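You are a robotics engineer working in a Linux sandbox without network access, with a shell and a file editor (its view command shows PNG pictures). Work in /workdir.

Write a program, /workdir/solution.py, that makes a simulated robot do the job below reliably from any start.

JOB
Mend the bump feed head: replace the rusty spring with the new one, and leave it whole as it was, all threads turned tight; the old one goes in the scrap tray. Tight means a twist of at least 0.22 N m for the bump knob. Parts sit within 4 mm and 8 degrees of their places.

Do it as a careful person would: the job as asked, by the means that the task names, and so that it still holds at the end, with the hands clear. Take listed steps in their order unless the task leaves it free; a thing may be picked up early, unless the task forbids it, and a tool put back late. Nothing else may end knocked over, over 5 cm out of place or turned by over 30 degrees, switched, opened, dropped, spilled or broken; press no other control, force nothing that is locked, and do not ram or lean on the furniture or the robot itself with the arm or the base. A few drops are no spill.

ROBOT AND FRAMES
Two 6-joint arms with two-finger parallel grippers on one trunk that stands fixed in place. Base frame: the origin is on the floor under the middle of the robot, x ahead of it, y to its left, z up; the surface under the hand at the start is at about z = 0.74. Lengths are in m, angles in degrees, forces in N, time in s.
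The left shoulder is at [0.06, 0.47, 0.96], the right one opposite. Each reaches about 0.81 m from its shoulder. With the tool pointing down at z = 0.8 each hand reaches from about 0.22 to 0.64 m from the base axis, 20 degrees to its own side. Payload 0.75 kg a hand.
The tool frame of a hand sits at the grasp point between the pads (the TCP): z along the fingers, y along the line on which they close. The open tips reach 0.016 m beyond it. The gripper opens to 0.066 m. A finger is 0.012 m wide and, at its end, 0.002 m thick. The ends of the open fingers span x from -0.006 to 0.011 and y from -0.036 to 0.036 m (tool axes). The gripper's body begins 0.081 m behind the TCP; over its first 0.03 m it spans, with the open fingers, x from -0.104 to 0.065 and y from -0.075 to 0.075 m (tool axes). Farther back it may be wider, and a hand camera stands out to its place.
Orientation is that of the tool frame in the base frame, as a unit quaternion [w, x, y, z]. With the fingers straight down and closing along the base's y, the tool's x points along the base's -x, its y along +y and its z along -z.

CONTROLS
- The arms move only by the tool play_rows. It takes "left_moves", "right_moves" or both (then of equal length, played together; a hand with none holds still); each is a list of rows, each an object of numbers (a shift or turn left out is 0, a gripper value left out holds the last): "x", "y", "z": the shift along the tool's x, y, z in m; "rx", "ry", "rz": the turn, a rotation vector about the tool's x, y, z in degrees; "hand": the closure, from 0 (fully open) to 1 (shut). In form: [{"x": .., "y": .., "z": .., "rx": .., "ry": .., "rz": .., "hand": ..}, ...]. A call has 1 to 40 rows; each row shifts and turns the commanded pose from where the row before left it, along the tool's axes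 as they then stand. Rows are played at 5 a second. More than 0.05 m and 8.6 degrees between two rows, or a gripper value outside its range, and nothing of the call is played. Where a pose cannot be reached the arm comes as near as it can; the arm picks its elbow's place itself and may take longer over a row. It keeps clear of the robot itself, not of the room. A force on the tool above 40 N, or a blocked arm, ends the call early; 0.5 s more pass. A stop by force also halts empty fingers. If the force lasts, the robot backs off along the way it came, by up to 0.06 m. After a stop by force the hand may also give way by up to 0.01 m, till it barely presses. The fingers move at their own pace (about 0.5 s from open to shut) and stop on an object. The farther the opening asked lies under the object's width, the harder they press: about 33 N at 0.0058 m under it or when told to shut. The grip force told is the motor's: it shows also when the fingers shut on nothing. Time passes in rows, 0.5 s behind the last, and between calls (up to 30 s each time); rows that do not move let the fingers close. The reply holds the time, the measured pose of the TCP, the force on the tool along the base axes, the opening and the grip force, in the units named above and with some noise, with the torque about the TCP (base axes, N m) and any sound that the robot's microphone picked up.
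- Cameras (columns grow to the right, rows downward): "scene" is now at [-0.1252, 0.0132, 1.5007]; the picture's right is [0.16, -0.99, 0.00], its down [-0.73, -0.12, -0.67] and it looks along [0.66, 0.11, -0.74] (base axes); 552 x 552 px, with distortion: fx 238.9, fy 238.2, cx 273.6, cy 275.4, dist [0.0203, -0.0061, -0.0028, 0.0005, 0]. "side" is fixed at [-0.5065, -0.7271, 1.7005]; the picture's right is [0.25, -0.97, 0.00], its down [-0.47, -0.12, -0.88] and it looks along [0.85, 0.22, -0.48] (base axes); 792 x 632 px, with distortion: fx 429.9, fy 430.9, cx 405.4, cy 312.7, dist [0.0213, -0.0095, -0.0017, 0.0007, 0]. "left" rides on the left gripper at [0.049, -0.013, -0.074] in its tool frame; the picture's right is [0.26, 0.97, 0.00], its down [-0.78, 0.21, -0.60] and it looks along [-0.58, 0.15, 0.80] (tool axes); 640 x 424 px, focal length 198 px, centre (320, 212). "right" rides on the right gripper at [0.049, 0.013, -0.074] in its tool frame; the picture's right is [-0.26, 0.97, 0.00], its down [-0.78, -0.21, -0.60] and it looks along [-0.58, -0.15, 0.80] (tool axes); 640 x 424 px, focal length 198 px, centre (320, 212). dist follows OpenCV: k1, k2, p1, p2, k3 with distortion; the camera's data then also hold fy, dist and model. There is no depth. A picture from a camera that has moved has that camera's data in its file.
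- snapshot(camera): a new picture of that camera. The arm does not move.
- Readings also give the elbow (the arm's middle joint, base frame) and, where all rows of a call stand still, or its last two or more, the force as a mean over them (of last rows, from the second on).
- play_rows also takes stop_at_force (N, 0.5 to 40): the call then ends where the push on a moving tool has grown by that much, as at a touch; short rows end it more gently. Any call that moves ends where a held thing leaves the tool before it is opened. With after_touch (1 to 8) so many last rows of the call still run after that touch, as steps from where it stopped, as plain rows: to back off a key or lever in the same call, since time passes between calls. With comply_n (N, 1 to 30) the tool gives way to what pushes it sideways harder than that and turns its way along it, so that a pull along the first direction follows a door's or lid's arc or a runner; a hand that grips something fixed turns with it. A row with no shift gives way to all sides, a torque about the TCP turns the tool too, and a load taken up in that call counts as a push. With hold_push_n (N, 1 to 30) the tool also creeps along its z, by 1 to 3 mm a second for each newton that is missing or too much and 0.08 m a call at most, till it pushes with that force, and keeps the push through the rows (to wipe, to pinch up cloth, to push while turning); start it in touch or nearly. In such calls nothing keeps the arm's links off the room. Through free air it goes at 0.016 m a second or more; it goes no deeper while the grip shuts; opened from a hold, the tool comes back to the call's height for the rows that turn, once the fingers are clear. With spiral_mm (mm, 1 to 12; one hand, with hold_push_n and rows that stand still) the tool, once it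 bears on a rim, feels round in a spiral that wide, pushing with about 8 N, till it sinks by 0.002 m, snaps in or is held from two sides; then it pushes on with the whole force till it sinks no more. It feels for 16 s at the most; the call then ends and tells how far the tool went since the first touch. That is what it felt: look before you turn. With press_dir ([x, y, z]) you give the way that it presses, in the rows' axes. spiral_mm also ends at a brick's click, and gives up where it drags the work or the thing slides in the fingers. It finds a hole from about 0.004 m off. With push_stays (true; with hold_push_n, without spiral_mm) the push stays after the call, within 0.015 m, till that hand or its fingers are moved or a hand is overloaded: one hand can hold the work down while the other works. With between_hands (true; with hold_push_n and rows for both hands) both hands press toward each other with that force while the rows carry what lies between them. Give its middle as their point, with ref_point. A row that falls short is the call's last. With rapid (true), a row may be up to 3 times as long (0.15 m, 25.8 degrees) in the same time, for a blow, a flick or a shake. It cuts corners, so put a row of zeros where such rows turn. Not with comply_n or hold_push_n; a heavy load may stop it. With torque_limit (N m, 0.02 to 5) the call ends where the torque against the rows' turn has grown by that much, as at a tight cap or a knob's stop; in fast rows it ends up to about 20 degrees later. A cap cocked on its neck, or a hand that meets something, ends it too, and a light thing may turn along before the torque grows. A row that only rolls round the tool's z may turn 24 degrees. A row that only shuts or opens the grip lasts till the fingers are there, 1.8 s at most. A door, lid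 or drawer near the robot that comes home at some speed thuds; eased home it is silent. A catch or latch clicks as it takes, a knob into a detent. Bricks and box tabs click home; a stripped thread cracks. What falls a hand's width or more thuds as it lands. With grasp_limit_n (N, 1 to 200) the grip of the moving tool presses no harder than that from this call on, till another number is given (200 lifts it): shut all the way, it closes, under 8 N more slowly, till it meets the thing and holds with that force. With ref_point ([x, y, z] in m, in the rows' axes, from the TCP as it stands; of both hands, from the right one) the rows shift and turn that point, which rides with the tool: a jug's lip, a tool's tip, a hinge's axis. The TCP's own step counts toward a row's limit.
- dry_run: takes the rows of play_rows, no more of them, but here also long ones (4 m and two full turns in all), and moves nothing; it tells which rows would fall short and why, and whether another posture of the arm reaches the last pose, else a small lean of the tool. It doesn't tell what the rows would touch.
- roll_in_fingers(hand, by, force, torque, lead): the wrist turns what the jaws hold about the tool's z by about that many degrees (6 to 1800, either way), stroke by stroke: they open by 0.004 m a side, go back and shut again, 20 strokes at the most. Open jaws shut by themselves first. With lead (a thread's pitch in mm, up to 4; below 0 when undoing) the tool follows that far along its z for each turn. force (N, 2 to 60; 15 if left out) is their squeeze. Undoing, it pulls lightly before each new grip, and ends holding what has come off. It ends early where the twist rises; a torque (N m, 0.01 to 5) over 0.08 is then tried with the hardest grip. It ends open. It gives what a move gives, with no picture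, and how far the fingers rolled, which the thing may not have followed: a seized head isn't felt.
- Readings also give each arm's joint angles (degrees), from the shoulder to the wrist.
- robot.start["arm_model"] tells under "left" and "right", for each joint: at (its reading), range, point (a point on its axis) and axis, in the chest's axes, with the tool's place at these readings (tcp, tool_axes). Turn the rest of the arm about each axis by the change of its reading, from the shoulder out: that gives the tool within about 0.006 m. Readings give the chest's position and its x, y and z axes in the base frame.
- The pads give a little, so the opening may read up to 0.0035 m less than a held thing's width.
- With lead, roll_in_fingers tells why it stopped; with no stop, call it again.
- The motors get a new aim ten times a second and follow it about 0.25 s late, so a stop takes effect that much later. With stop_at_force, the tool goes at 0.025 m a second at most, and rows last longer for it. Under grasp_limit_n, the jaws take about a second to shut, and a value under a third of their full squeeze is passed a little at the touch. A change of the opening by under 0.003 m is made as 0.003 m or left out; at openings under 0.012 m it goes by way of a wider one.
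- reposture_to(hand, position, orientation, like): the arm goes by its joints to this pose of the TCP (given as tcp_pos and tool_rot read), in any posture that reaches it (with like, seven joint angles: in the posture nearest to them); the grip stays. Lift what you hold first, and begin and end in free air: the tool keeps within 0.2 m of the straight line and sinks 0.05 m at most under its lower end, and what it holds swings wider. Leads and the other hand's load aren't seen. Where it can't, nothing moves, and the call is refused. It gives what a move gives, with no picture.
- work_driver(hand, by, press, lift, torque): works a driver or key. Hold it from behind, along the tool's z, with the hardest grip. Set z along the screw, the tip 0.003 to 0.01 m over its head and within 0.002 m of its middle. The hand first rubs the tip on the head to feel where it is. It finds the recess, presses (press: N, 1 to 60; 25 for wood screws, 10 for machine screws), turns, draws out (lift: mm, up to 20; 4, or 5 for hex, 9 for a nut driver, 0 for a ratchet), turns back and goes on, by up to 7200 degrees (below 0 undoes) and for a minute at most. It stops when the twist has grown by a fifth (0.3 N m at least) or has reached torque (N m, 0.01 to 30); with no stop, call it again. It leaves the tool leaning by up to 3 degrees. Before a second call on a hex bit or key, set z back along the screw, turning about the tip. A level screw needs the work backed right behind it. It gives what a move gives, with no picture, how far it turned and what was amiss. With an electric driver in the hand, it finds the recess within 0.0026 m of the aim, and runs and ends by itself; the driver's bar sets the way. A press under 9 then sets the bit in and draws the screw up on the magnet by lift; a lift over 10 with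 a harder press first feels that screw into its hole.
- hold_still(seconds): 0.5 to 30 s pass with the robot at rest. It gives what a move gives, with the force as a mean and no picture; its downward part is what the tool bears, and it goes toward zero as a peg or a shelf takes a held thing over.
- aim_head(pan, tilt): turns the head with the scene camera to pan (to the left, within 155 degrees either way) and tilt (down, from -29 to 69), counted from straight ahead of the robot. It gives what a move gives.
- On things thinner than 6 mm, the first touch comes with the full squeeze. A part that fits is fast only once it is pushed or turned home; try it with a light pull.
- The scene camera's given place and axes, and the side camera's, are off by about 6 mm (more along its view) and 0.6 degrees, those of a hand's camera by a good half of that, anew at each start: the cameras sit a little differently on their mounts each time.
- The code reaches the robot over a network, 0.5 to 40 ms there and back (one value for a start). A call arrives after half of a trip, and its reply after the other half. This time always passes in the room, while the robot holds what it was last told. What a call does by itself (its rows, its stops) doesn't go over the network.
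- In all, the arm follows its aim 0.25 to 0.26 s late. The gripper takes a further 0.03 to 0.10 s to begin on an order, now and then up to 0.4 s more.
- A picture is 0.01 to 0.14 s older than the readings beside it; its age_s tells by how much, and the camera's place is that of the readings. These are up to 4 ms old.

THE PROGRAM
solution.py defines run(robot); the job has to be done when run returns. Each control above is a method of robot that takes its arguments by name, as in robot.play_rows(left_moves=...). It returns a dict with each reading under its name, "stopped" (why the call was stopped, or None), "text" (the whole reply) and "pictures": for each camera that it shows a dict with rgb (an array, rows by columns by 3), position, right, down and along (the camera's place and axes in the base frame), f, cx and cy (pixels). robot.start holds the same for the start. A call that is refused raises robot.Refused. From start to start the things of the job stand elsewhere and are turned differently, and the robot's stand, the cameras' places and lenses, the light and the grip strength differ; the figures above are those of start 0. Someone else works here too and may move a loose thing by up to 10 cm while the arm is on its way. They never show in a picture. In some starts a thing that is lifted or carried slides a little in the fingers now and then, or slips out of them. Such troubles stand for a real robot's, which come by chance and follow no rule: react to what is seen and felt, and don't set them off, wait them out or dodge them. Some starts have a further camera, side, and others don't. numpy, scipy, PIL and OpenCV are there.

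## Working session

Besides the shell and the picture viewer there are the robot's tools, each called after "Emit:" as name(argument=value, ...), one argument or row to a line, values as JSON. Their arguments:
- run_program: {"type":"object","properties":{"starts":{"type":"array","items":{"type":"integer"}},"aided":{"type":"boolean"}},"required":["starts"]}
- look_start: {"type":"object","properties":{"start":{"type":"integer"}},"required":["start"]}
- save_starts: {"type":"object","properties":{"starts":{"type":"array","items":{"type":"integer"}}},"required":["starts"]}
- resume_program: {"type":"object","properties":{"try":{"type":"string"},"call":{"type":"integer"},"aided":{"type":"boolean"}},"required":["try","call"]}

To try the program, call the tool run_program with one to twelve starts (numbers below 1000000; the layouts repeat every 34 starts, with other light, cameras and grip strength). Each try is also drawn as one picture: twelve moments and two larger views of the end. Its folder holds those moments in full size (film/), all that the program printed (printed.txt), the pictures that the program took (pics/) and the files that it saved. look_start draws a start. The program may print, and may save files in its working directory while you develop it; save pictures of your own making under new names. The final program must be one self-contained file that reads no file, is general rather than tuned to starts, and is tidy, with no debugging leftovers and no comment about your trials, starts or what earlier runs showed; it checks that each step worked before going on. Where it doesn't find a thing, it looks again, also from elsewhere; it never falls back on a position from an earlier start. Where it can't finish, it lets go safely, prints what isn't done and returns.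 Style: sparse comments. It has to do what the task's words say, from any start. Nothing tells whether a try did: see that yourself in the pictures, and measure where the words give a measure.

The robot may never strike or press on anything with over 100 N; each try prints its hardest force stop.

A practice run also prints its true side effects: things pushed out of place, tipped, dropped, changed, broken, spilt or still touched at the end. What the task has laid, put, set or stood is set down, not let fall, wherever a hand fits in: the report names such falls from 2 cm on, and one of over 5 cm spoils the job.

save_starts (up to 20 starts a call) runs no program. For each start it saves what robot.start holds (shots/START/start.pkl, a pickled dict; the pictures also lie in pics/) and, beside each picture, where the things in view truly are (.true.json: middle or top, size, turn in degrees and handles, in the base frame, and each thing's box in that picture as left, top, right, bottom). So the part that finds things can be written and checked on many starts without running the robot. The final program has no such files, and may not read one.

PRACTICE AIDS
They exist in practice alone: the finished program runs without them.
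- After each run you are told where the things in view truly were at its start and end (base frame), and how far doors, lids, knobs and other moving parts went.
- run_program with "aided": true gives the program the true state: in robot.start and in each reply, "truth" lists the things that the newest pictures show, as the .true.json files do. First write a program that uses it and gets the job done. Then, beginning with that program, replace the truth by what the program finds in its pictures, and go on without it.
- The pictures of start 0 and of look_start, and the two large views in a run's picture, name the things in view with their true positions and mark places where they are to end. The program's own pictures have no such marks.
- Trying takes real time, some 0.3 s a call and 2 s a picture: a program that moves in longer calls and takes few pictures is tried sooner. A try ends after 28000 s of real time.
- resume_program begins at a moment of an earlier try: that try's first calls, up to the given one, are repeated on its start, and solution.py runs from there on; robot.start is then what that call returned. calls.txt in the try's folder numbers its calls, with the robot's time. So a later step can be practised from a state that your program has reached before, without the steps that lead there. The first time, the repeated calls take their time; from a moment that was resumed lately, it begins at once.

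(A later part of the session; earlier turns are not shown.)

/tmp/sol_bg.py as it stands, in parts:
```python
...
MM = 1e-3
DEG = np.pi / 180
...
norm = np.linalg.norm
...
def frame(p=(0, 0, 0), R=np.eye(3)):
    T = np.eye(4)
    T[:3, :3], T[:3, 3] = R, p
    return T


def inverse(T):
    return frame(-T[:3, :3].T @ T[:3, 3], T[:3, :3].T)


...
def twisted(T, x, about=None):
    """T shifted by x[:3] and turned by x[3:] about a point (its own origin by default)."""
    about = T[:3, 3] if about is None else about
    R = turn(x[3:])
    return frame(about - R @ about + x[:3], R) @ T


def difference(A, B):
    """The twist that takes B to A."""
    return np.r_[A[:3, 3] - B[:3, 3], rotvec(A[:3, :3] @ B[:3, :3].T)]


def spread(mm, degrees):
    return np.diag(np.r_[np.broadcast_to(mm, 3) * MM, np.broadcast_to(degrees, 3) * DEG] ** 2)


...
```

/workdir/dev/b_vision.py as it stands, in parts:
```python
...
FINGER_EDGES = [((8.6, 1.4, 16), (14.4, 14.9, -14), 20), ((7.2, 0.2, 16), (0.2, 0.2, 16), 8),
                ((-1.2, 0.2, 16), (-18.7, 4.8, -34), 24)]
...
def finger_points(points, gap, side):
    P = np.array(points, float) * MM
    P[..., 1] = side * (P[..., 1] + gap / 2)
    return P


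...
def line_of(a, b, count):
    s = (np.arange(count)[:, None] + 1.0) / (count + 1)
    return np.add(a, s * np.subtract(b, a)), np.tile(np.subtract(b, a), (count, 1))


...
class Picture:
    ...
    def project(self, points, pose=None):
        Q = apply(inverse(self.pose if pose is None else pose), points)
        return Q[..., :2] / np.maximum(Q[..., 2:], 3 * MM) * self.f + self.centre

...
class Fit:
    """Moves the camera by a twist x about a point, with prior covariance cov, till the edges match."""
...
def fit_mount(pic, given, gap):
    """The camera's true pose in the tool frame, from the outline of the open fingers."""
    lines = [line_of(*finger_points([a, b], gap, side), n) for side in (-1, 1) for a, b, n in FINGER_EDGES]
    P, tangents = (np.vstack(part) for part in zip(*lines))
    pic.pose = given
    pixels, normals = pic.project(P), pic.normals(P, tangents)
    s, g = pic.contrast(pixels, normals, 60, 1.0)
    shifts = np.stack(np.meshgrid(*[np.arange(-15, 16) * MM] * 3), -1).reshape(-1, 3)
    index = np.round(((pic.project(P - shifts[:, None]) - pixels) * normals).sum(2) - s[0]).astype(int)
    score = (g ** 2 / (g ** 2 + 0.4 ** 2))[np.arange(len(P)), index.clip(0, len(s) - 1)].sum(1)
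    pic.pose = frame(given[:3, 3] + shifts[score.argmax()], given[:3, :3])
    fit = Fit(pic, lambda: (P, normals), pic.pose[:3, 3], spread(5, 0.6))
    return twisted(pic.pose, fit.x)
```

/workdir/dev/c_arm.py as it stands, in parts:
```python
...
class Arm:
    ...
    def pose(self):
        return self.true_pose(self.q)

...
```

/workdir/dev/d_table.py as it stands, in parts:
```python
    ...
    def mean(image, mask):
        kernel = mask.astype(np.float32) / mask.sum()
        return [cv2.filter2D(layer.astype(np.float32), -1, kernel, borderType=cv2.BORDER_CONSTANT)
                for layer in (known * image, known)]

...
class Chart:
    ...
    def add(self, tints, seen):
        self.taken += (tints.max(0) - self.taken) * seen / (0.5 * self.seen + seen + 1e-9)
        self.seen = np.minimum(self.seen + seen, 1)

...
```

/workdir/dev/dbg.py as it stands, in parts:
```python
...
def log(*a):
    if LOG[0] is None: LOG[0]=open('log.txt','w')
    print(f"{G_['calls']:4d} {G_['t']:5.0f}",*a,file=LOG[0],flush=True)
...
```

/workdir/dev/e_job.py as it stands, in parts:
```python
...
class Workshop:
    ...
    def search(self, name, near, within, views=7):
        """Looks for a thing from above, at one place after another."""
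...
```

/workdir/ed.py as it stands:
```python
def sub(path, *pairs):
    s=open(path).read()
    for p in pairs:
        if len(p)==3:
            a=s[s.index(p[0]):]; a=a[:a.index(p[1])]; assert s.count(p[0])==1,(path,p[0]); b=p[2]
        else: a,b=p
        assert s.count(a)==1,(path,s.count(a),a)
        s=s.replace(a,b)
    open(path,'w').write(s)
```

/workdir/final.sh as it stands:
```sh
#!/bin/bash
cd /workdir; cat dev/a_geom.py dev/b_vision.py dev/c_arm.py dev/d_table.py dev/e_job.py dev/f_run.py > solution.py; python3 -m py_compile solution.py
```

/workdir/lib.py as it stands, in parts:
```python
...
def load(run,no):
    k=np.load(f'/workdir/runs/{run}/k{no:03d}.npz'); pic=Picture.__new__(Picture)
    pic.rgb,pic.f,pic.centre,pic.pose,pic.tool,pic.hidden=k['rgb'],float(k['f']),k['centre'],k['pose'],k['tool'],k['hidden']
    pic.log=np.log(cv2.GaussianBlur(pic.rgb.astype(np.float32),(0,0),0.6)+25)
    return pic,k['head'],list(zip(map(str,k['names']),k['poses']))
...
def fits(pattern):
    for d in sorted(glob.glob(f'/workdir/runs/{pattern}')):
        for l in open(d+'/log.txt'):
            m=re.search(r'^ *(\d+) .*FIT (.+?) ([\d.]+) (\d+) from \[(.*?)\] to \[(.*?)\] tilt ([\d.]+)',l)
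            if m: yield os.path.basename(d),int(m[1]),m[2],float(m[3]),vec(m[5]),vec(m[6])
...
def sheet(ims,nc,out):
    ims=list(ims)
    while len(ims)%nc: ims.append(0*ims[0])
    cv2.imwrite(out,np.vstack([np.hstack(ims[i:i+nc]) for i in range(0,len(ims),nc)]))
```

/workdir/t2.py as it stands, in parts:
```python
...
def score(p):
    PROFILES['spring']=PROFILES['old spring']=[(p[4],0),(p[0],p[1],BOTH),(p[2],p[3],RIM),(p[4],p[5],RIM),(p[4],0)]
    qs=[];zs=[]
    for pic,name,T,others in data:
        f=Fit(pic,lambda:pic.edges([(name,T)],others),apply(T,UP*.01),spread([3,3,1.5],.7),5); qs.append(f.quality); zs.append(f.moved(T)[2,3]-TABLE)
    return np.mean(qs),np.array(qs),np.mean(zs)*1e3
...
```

View /workdir/v/m.png

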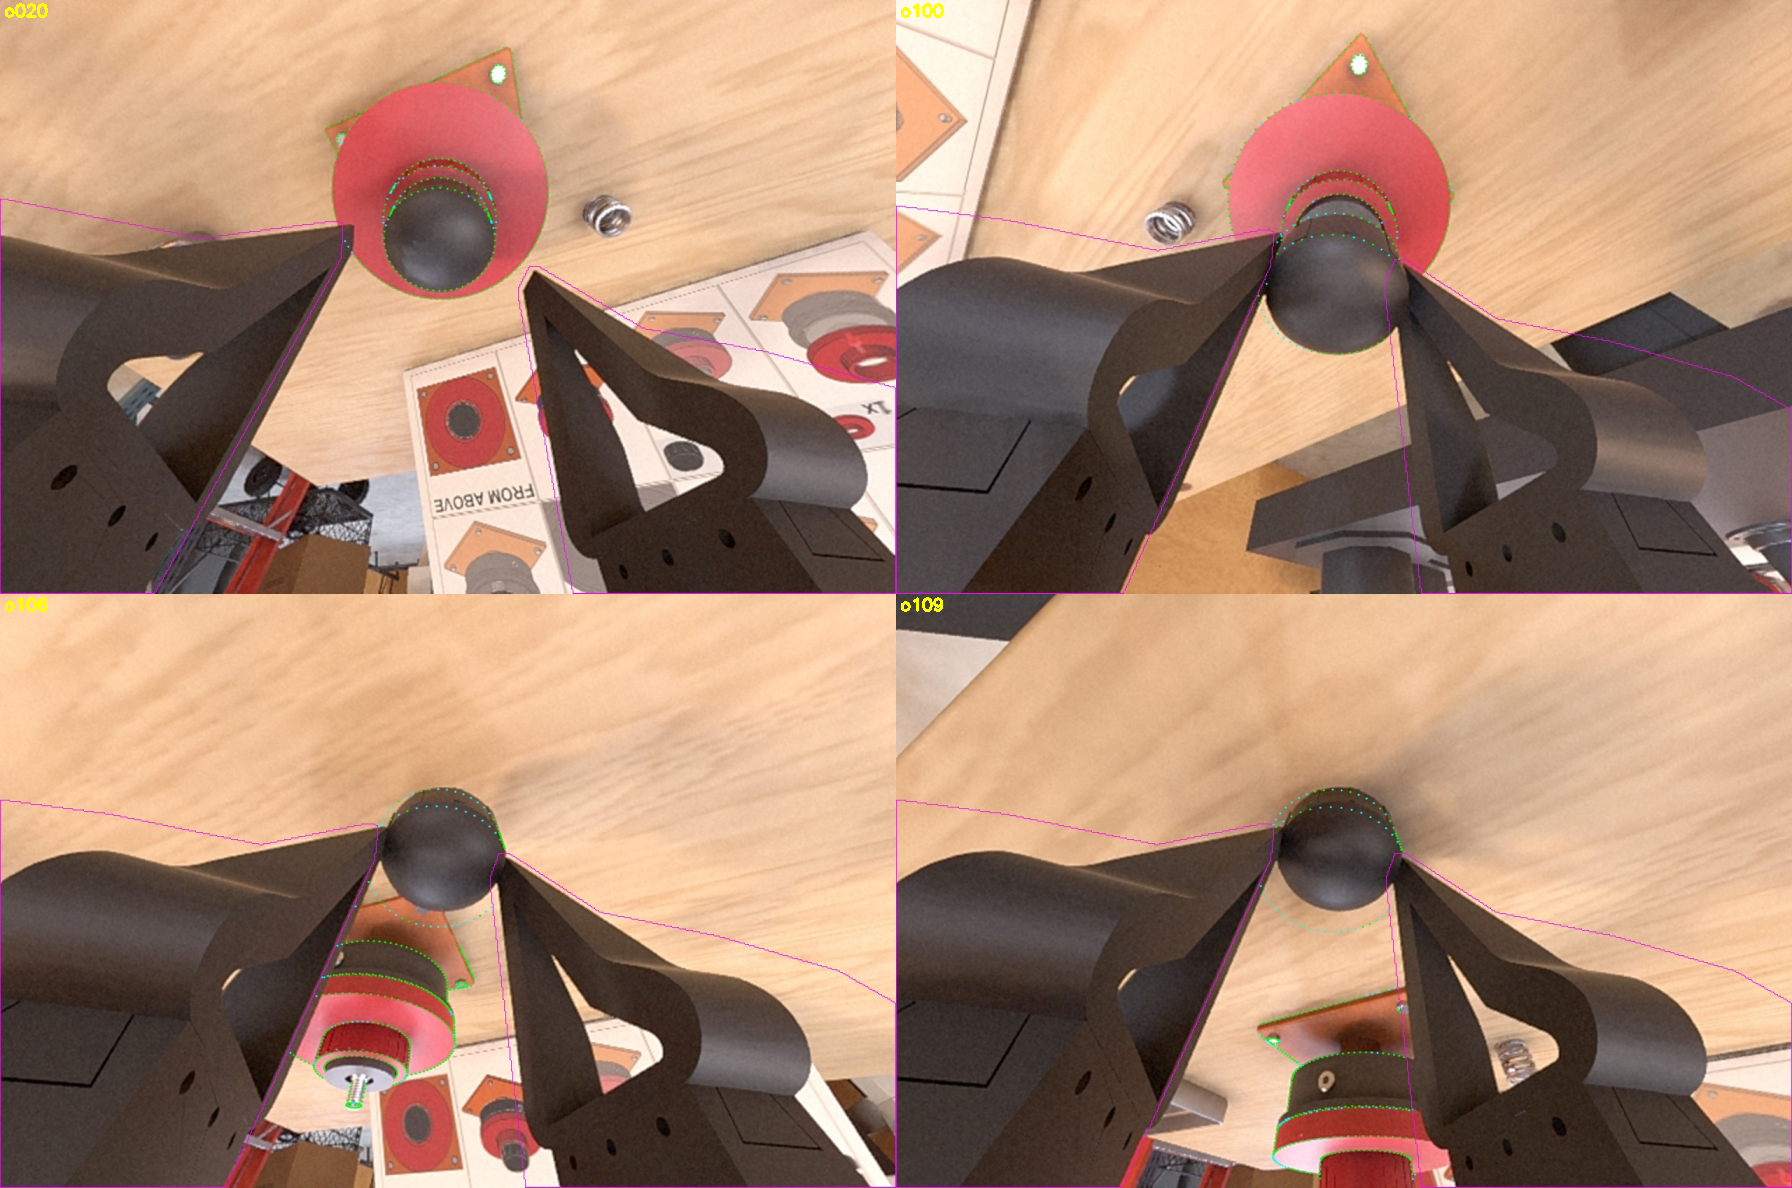

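```bash
cd /workdir && ls runs/024_start65/pics | head -8; ls shots | wc -l; ls shots/0 shots/0/pics; sed -n 1,200p an9.py | head -40
```

```text
000_left.json
000_left.png
000_right.json
000_right.png
000_scene.json
000_scene.png
000_side.json
000_side.png
34
shots/0:
pics
start.pkl

shots/0/pics:
000_left.json
000_left.png
000_left.true.json
000_right.json
000_right.png
000_right.true.json
000_scene.json
000_scene.png
000_scene.true.json
000_side.json
000_side.png
000_side.true.jsonsed: can't read an9.py: No such file or directory
```

Emit:
save_starts(
  starts=[65],
)

```text
shots/65: start.pkl, pics/000_scene.true.json, pics/000_right.true.json, pics/000_left.true.json, pics/000_side.true.json
```

```bash
cd /workdir && cat > t15.py <<'E'
# mount fits over all start pictures
from lib import *
import json,pickle
def starts():
    seen=set()
    for d in sorted(glob.glob('runs/*_start*'))[::-1]:
        n=int(d.split('start')[1])
        if n in seen or not os.path.exists(d+'/pics/000_left.json'): continue
        seen.add(n); yield n,d+'/pics'
    for d in glob.glob('shots/*'):
        n=int(d.split('/')[1])
        if n not in seen: yield n,d+'/pics'
NOM={}
for side,sg in (('left',1),('right',-1)):
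    st=pickle.load(open('shots/0/start.pkl','rb')); q=st[side+'_tool_rot']; T=frame(st[side+'_tcp_pos'],Rotation.from_quat(q[1:]+q[:1]).as_matrix())
    NOM[side]=inverse(T)@Picture(st['pictures'][side]).given
def shot(d,side,no='000'):
    j=json.load(open(f'{d}/{no}_{side}.json')); j['rgb']=cv2.imread(f'{d}/{no}_{side}.png')[:,:,::-1].copy(); return j
def show(pic,M,gap=.066,sc=2):
    im=cv2.resize((255*(pic.rgb[:,:,::-1]/255.)**.6).astype(np.uint8),None,fx=sc,fy=sc,interpolation=cv2.INTER_CUBIC)
    for s in (-1,1):
        for a,b,n in FINGER_EDGES:
            for u in pic.project(line_of(*finger_points([a,b],gap,s),n)[0],M): cv2.circle(im,tuple((((u+.5)*sc-.5)*16).round().astype(int)),18,(0,255,0),-1,cv2.LINE_AA,4)
    return im[130*sc:340*sc,130*sc:500*sc]
if __name__=='__main__':
    q=[]; f0=Fit.__init__
    def fi(s,*a,**k): f0(s,*a,**k); q.append(s)
    Fit.__init__=fi; out=[]
    for n,d in sorted(starts()):
        for side in NOM:
            s=shot(d,side); pic=Picture(s); M=fit_mount(pic,NOM[side],.066); out.append((q[-1].quality,n,side,difference(M,NOM[side])*np.r_[[1e3]*3,[57.3]*3],s['f'],show(pic,M)))
    out.sort(key=lambda o:o[0])
    for o in out[:12]: print(round(o[0],2),*o[1:5])
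    print(len(out),np.median([o[0] for o in out]),np.std([o[3] for o in out],0),np.mean([o[3] for o in out],0)); print([(o[0],o[3]) for o in out if o[1]==65])
    sheet([o[5] for o in out[:6]],2,'v/m.png')
E
cat runs/024_start65/pics/000_left.json | head -c 600; python3 t15.py
```

```text
{"position": [0.2999, 0.2864, 1.1836], "right": [-0.2556, 0.9666, 0.0146], "down": [0.7852, 0.1988, 0.5864], "along": [0.564, 0.1614, -0.8099], "f": 198.3, "cx": 320.0, "cy": 212.0, "age_s": 0.054}0.92 58 left [-0.5 -3.3  2.6 -0.   0.2  0.2] 198.3
0.92 25 left [-2.5  3.   6.8  0.   0.1 -0.2] 198.3
0.92 13 right [-4.2 -1.5  5.   0.3 -0.1 -0. ] 198.3
0.92 33 right [ 0.6  0.   1.6  0.1  0.2 -0.2] 198.3
0.93 43 left [-2.9 -0.4  0.1  0.2  0.3 -0.2] 198.3
0.93 38 left [-1.8 -1.1 -4.5  0.3  0.4 -0.2] 198.3
0.93 68 left [ 0.4 -1.  -2.6  0.1  0.1 -0.3] 198.3
0.93 72 left [ 0.9 -0.9 -5.3  0.1  0.4 -0.3] 198.3
0.93 61 left [-4.3  0.1  3.9 -0.1  0.3  0. ] 198.3
0.93 2 right [ 1.2 -5.2  0.7 -0.1  0.1  0.1] 198.3
0.94 50 right [-1.9 -1.7  4.2 -0.2  0.   0.1] 198.3
0.94 76 right [ 0.3  3.4 -6.7 -0.1  0.2  0.4] 198.3
152 0.9696125 [3.  2.1 3.7 0.2 0.2 0.2] [ 0.1  0.1 -0.2 -0.   0.2  0. ]
[(np.float32(0.9754203), array([ 3. ,  0.9,  0.6,  0. ,  0.1, -0.5])), (np.float32(0.9825017), array([-2. , -2.8,  4.7, -0.1,  0.3,  0.3]))]
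```

View /workdir/v/m.png

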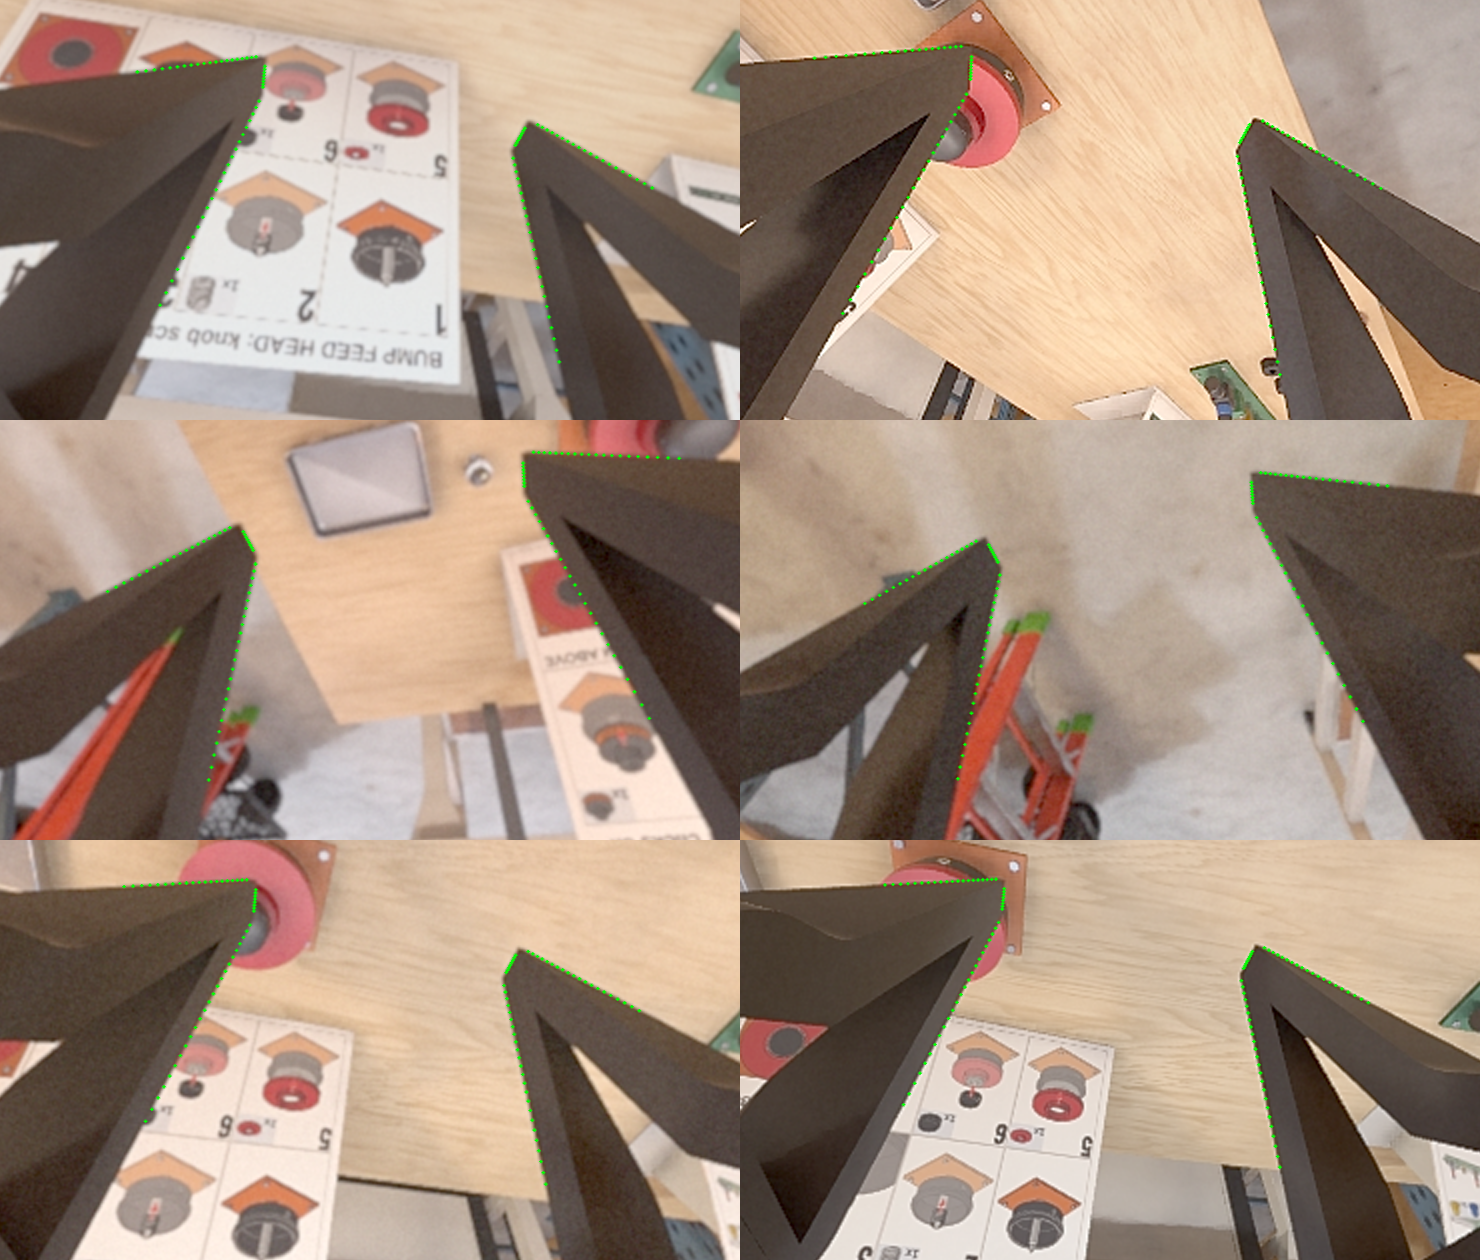

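```bash
cd /workdir && cat > t16.py <<'E'
from t15 import *
st=pickle.load(open('shots/65/start.pkl','rb')); print(st['left_finger_gap'],st['right_finger_gap'],st['left_tcp_pos'])
SC=np.r_[[1e3]*3,[57.3]*3]
k=np.load('runs/024_start65/k020.npz'); M=inverse(k['tool'])@k['pose']; print('used',difference(M,NOM['left'])*SC)
d='runs/024_start65/pics'; ims=[]
fs=sorted(glob.glob(d+'/*_left.png')); print([os.path.basename(f)[:3] for f in fs])
for f in fs[:9]:
    s=shot(d,'left',os.path.basename(f)[:3]); pic=Picture(s); M2=fit_mount(pic,NOM['left'],.066); print(f,difference(M2,NOM['left'])*SC,s['f']); ims.append(show(pic,M))
sheet(ims[:6],2,'v/m.png')
E
python3 t16.py
```

```text
0.0661 0.0661 [0.347, 0.3004, 1.1086]
used [0.9 5.7 7.5 0.1 0.3 1. ]
['000', '015', '017', '022', '025', '037', '039', '041', '051', '053', '055', '066', '069', '071', '123', '130', '134', '137', '140', '146', '148', '161', '170', '172', '183', '191', '193', '203', '210', '212', '223', '232', '260', '263', '268', '274', '292', '294', '297', '302', '305', '310', '316', '331', '333', '336', '342', '352', '366', '368', '371', '376', '383', '401', '404', '407', '413', '416', '471']
runs/024_start65/pics/000_left.png [ 3.   0.9  0.6  0.   0.1 -0.5] 198.3
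runs/024_start65/pics/015_left.png [ 2.8  0.9  0.5  0.1  0.3 -0.6] 198.3
runs/024_start65/pics/017_left.png [ 2.9  1.1  0.5  0.1  0.3 -0.5] 198.3
runs/024_start65/pics/022_left.png [ 2.8  1.   0.5  0.   0.3 -0.5] 198.3
runs/024_start65/pics/025_left.png [ 3.   1.1  0.7  0.1  0.1 -0.5] 198.3
runs/024_start65/pics/037_left.png [ 2.8  0.9  0.4  0.1  0.3 -0.5] 198.3
runs/024_start65/pics/039_left.png [ 3.   1.1  0.6  0.1  0.2 -0.5] 198.3
runs/024_start65/pics/041_left.png [ 3.   1.1  0.6  0.1  0.2 -0.5] 198.3
runs/024_start65/pics/051_left.png [ 2.8  1.   0.4  0.1  0.3 -0.5] 198.3
```

View /workdir/v/m.png

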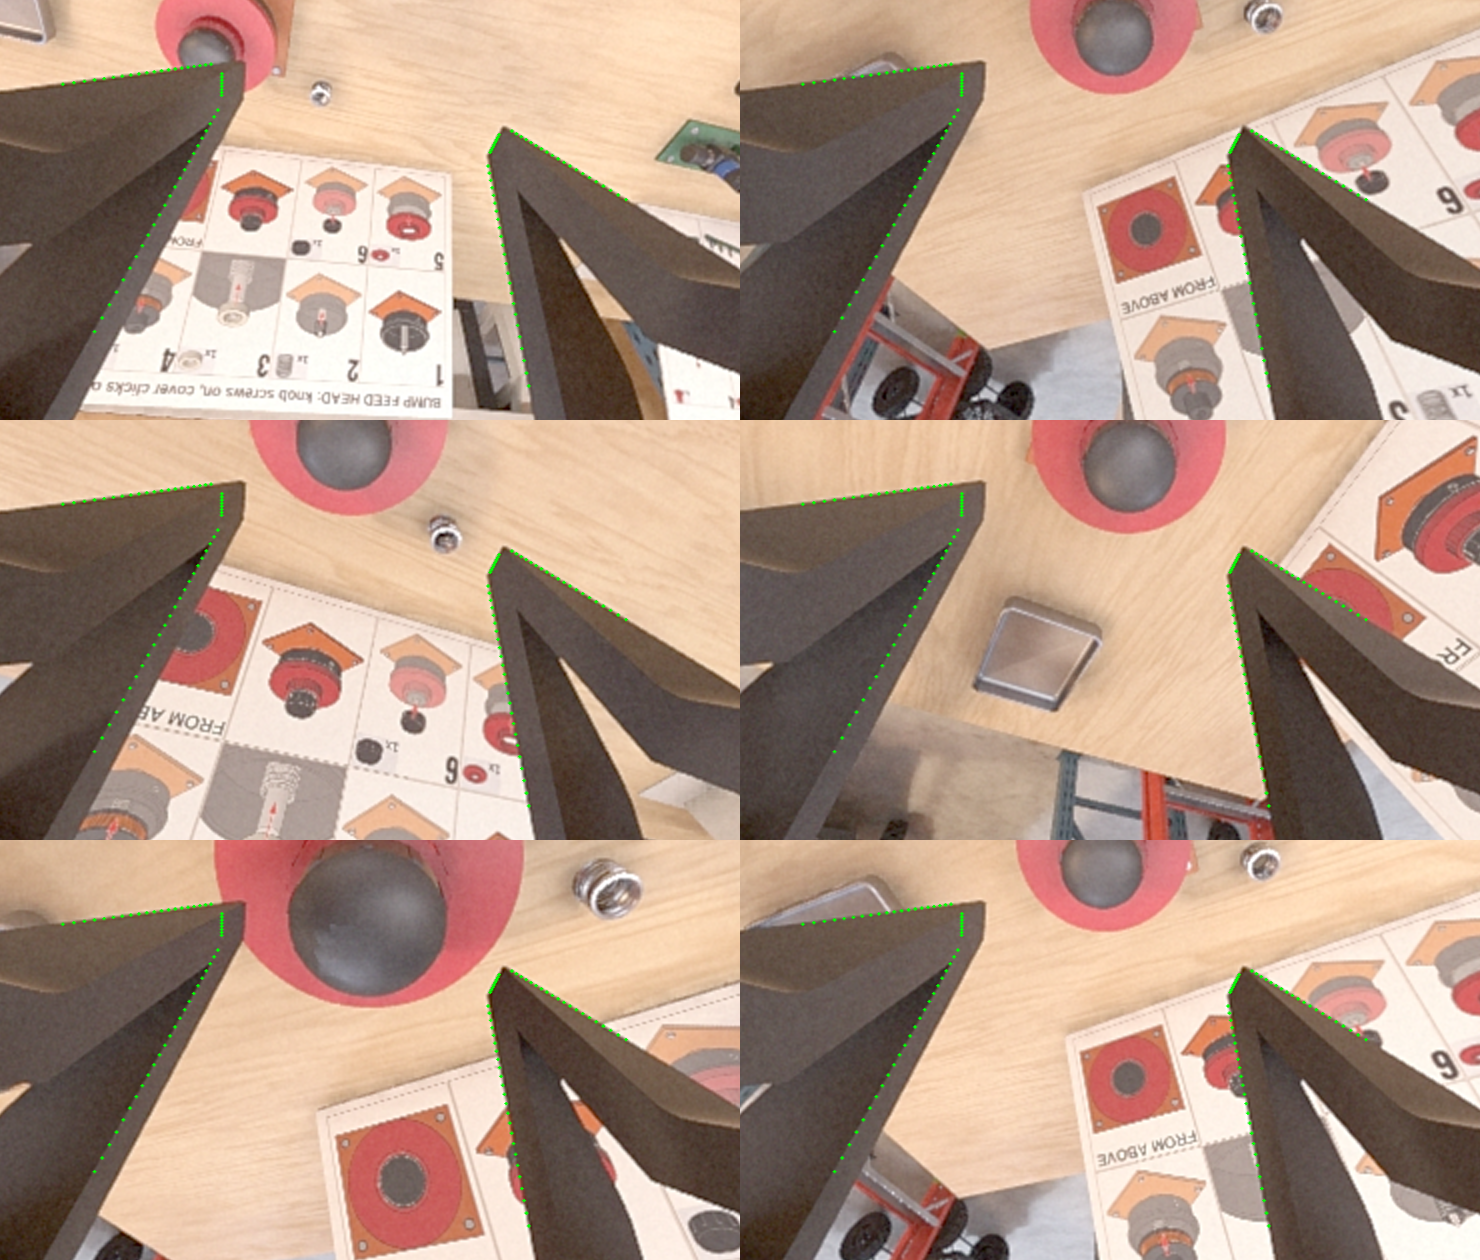

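```bash
cd /workdir && python3 - <<'E'
from ed import sub
sub('dev/b_vision.py',
("    score = (g ** 2 / (g ** 2 + 0.4 ** 2))[np.arange(len(P)), index.clip(0, len(s) - 1)].sum(1)\n","    return twisted(pic.pose, fit.x)\n","""    score, fits = (g ** 2 / (g ** 2 + 0.4 ** 2))[np.arange(len(P)), index.clip(0, len(s) - 1)].sum(1), []
    for _ in range(8):
        shift = shifts[score.argmax()]
        score[norm(shifts - shift, axis=1) < 3.5 * MM] = 0
        pic.pose = frame(given[:3, 3] + shift, given[:3, :3])
        fits.append(Fit(pic, lambda: (P, normals), pic.pose[:3, 3], spread(5, 0.6)))
    fit = max(fits, key=lambda fit: fit.quality)
"""),("    return twisted(pic.pose, fit.x)\n","    return twisted(fit.start, fit.x)\n"))
E
cat > t17.py <<'E'
from t15 import *
rng=np.random.default_rng(int(sys.argv[1])); q=[]; f0=Fit.__init__
def fi(s,*a,**k): f0(s,*a,**k); q.append(s.quality)
Fit.__init__=fi; out=[]; t0=time.time()
for n,d in sorted(starts()):
    for side in NOM:
        s=shot(d,side); Ms=[]
        for k in range(3):
            q.clear(); G=twisted(NOM[side],np.r_[rng.normal(0,.001,3),rng.normal(0,.25*DEG,3)]); Ms.append(fit_mount(Picture(s),G,.066+rng.normal(0,.0002))[:3,3]); out.append((max(q),int(np.argmax(np.array(q)>max(q)-.1)),sum(np.array(q)>.85)))
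        if np.ptp(Ms,axis=0).max()>.0015: print(n,side,np.ptp(Ms,axis=0)*1e3)
o=np.array(out); print(len(o),o[:,0].min(),np.bincount(o[:,1].astype(int)),np.bincount(o[:,2].astype(int)),(time.time()-t0)/len(o))
E
cat > t18.py <<'E'
# slides of held parts (truth foot - reckoned foot)
import re,glob,sys,numpy as np
def vec(s): return np.array([float(x) for x in s.replace(',',' ').split()])
W={'bump knob':44,'head cover':51,'wound spool':37,'thrust ring':28,'new spring':22,'rusty spring':22}
for d in sorted(sum((glob.glob(f'runs/{r}_start*') for r in sys.argv[1:]),[])):
    last=None; new={}; out=[]
    for l in open(d+'/log.txt'):
        m=re.search(r'TRUTH (.+?) \[(.*?)\] yaw (\S+) tilt (\S+) \[(.*?)\]',l)
        if m: new[m[1]]=(vec(m[5])[0]-.74)*1e3,float(m[4]); continue
        m=re.search(r'^ *(\d+) .* [lr] (\S+) (\d+) p \[(.*?)\] .* gap (\S+)( foot (\S+))?',l)
        if not m: continue
        if m[7] is None:
            if last is not None and 'left the tool' in l: out.append(f'{m[1]}:{m[2]} OUT {last[0]} z {last[2]:.0f}->{vec(m[4])[2]:.0f}')
            last=None
        else:
            c=[n for n in new if n in W and abs(W[n]-float(m[5]))<3.5]
            if c:
                rel=vec(m[4])[2]-new[c[0]][0]
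                if last is not None and abs(rel-last[1])>4.5: out.append(f'{m[1]}:{m[2]} {c[0]} {last[1]:.0f}->{rel:.0f} tilt {new[c[0]][1]:.0f}')
                last=(c[0],rel,vec(m[4])[2])
        new={}
    if out: print(d[5:],'; '.join(out))
E
(OMP_NUM_THREADS=1 python3 t17.py 1 & python3 t18.py 019 020 021 023 024; wait)
```

```text
019_start1 241:put_on.thread_on head cover 30->35 tilt 3
019_start20 123:lift_out.step thrust ring 18->23 tilt 1
019_start3 124:travel.go thrust ring 28->22 tilt 4
019_start8 133:travel.go thrust ring 28->22 tilt 7
021_start50 137:travel.go thrust ring 31->24 tilt 4
021_start53 127:travel.go thrust ring 26->21 tilt 4
023_start55 129:travel.go thrust ring 29->23 tilt 6
023_start57 83:lift_out.step head cover 30->43 tilt 0
023_start60 107:lift_out.step OUT wound spool z 97->113; 145:travel.go thrust ring 28->22 tilt 5
023_start63 124:travel.go thrust ring 26->21 tilt 15
024_start65 103:travel.go bump knob 19->36 tilt 0
024_start67 211:go.spin thrust ring 20->29 tilt 37; 212:travel.go thrust ring 29->18 tilt 1
024_start75 109:travel.go OUT wound spool z 160->65; 125:travel.go thrust ring 17->22 tilt 1
024_start76 88:travel.go head cover 30->40 tilt 0; 130:travel.go thrust ring 28->21 tilt 6
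456 0.9102181196212769 [451   5] [  0   0  12 104 150 108  68  14] 0.32266012984409664
```

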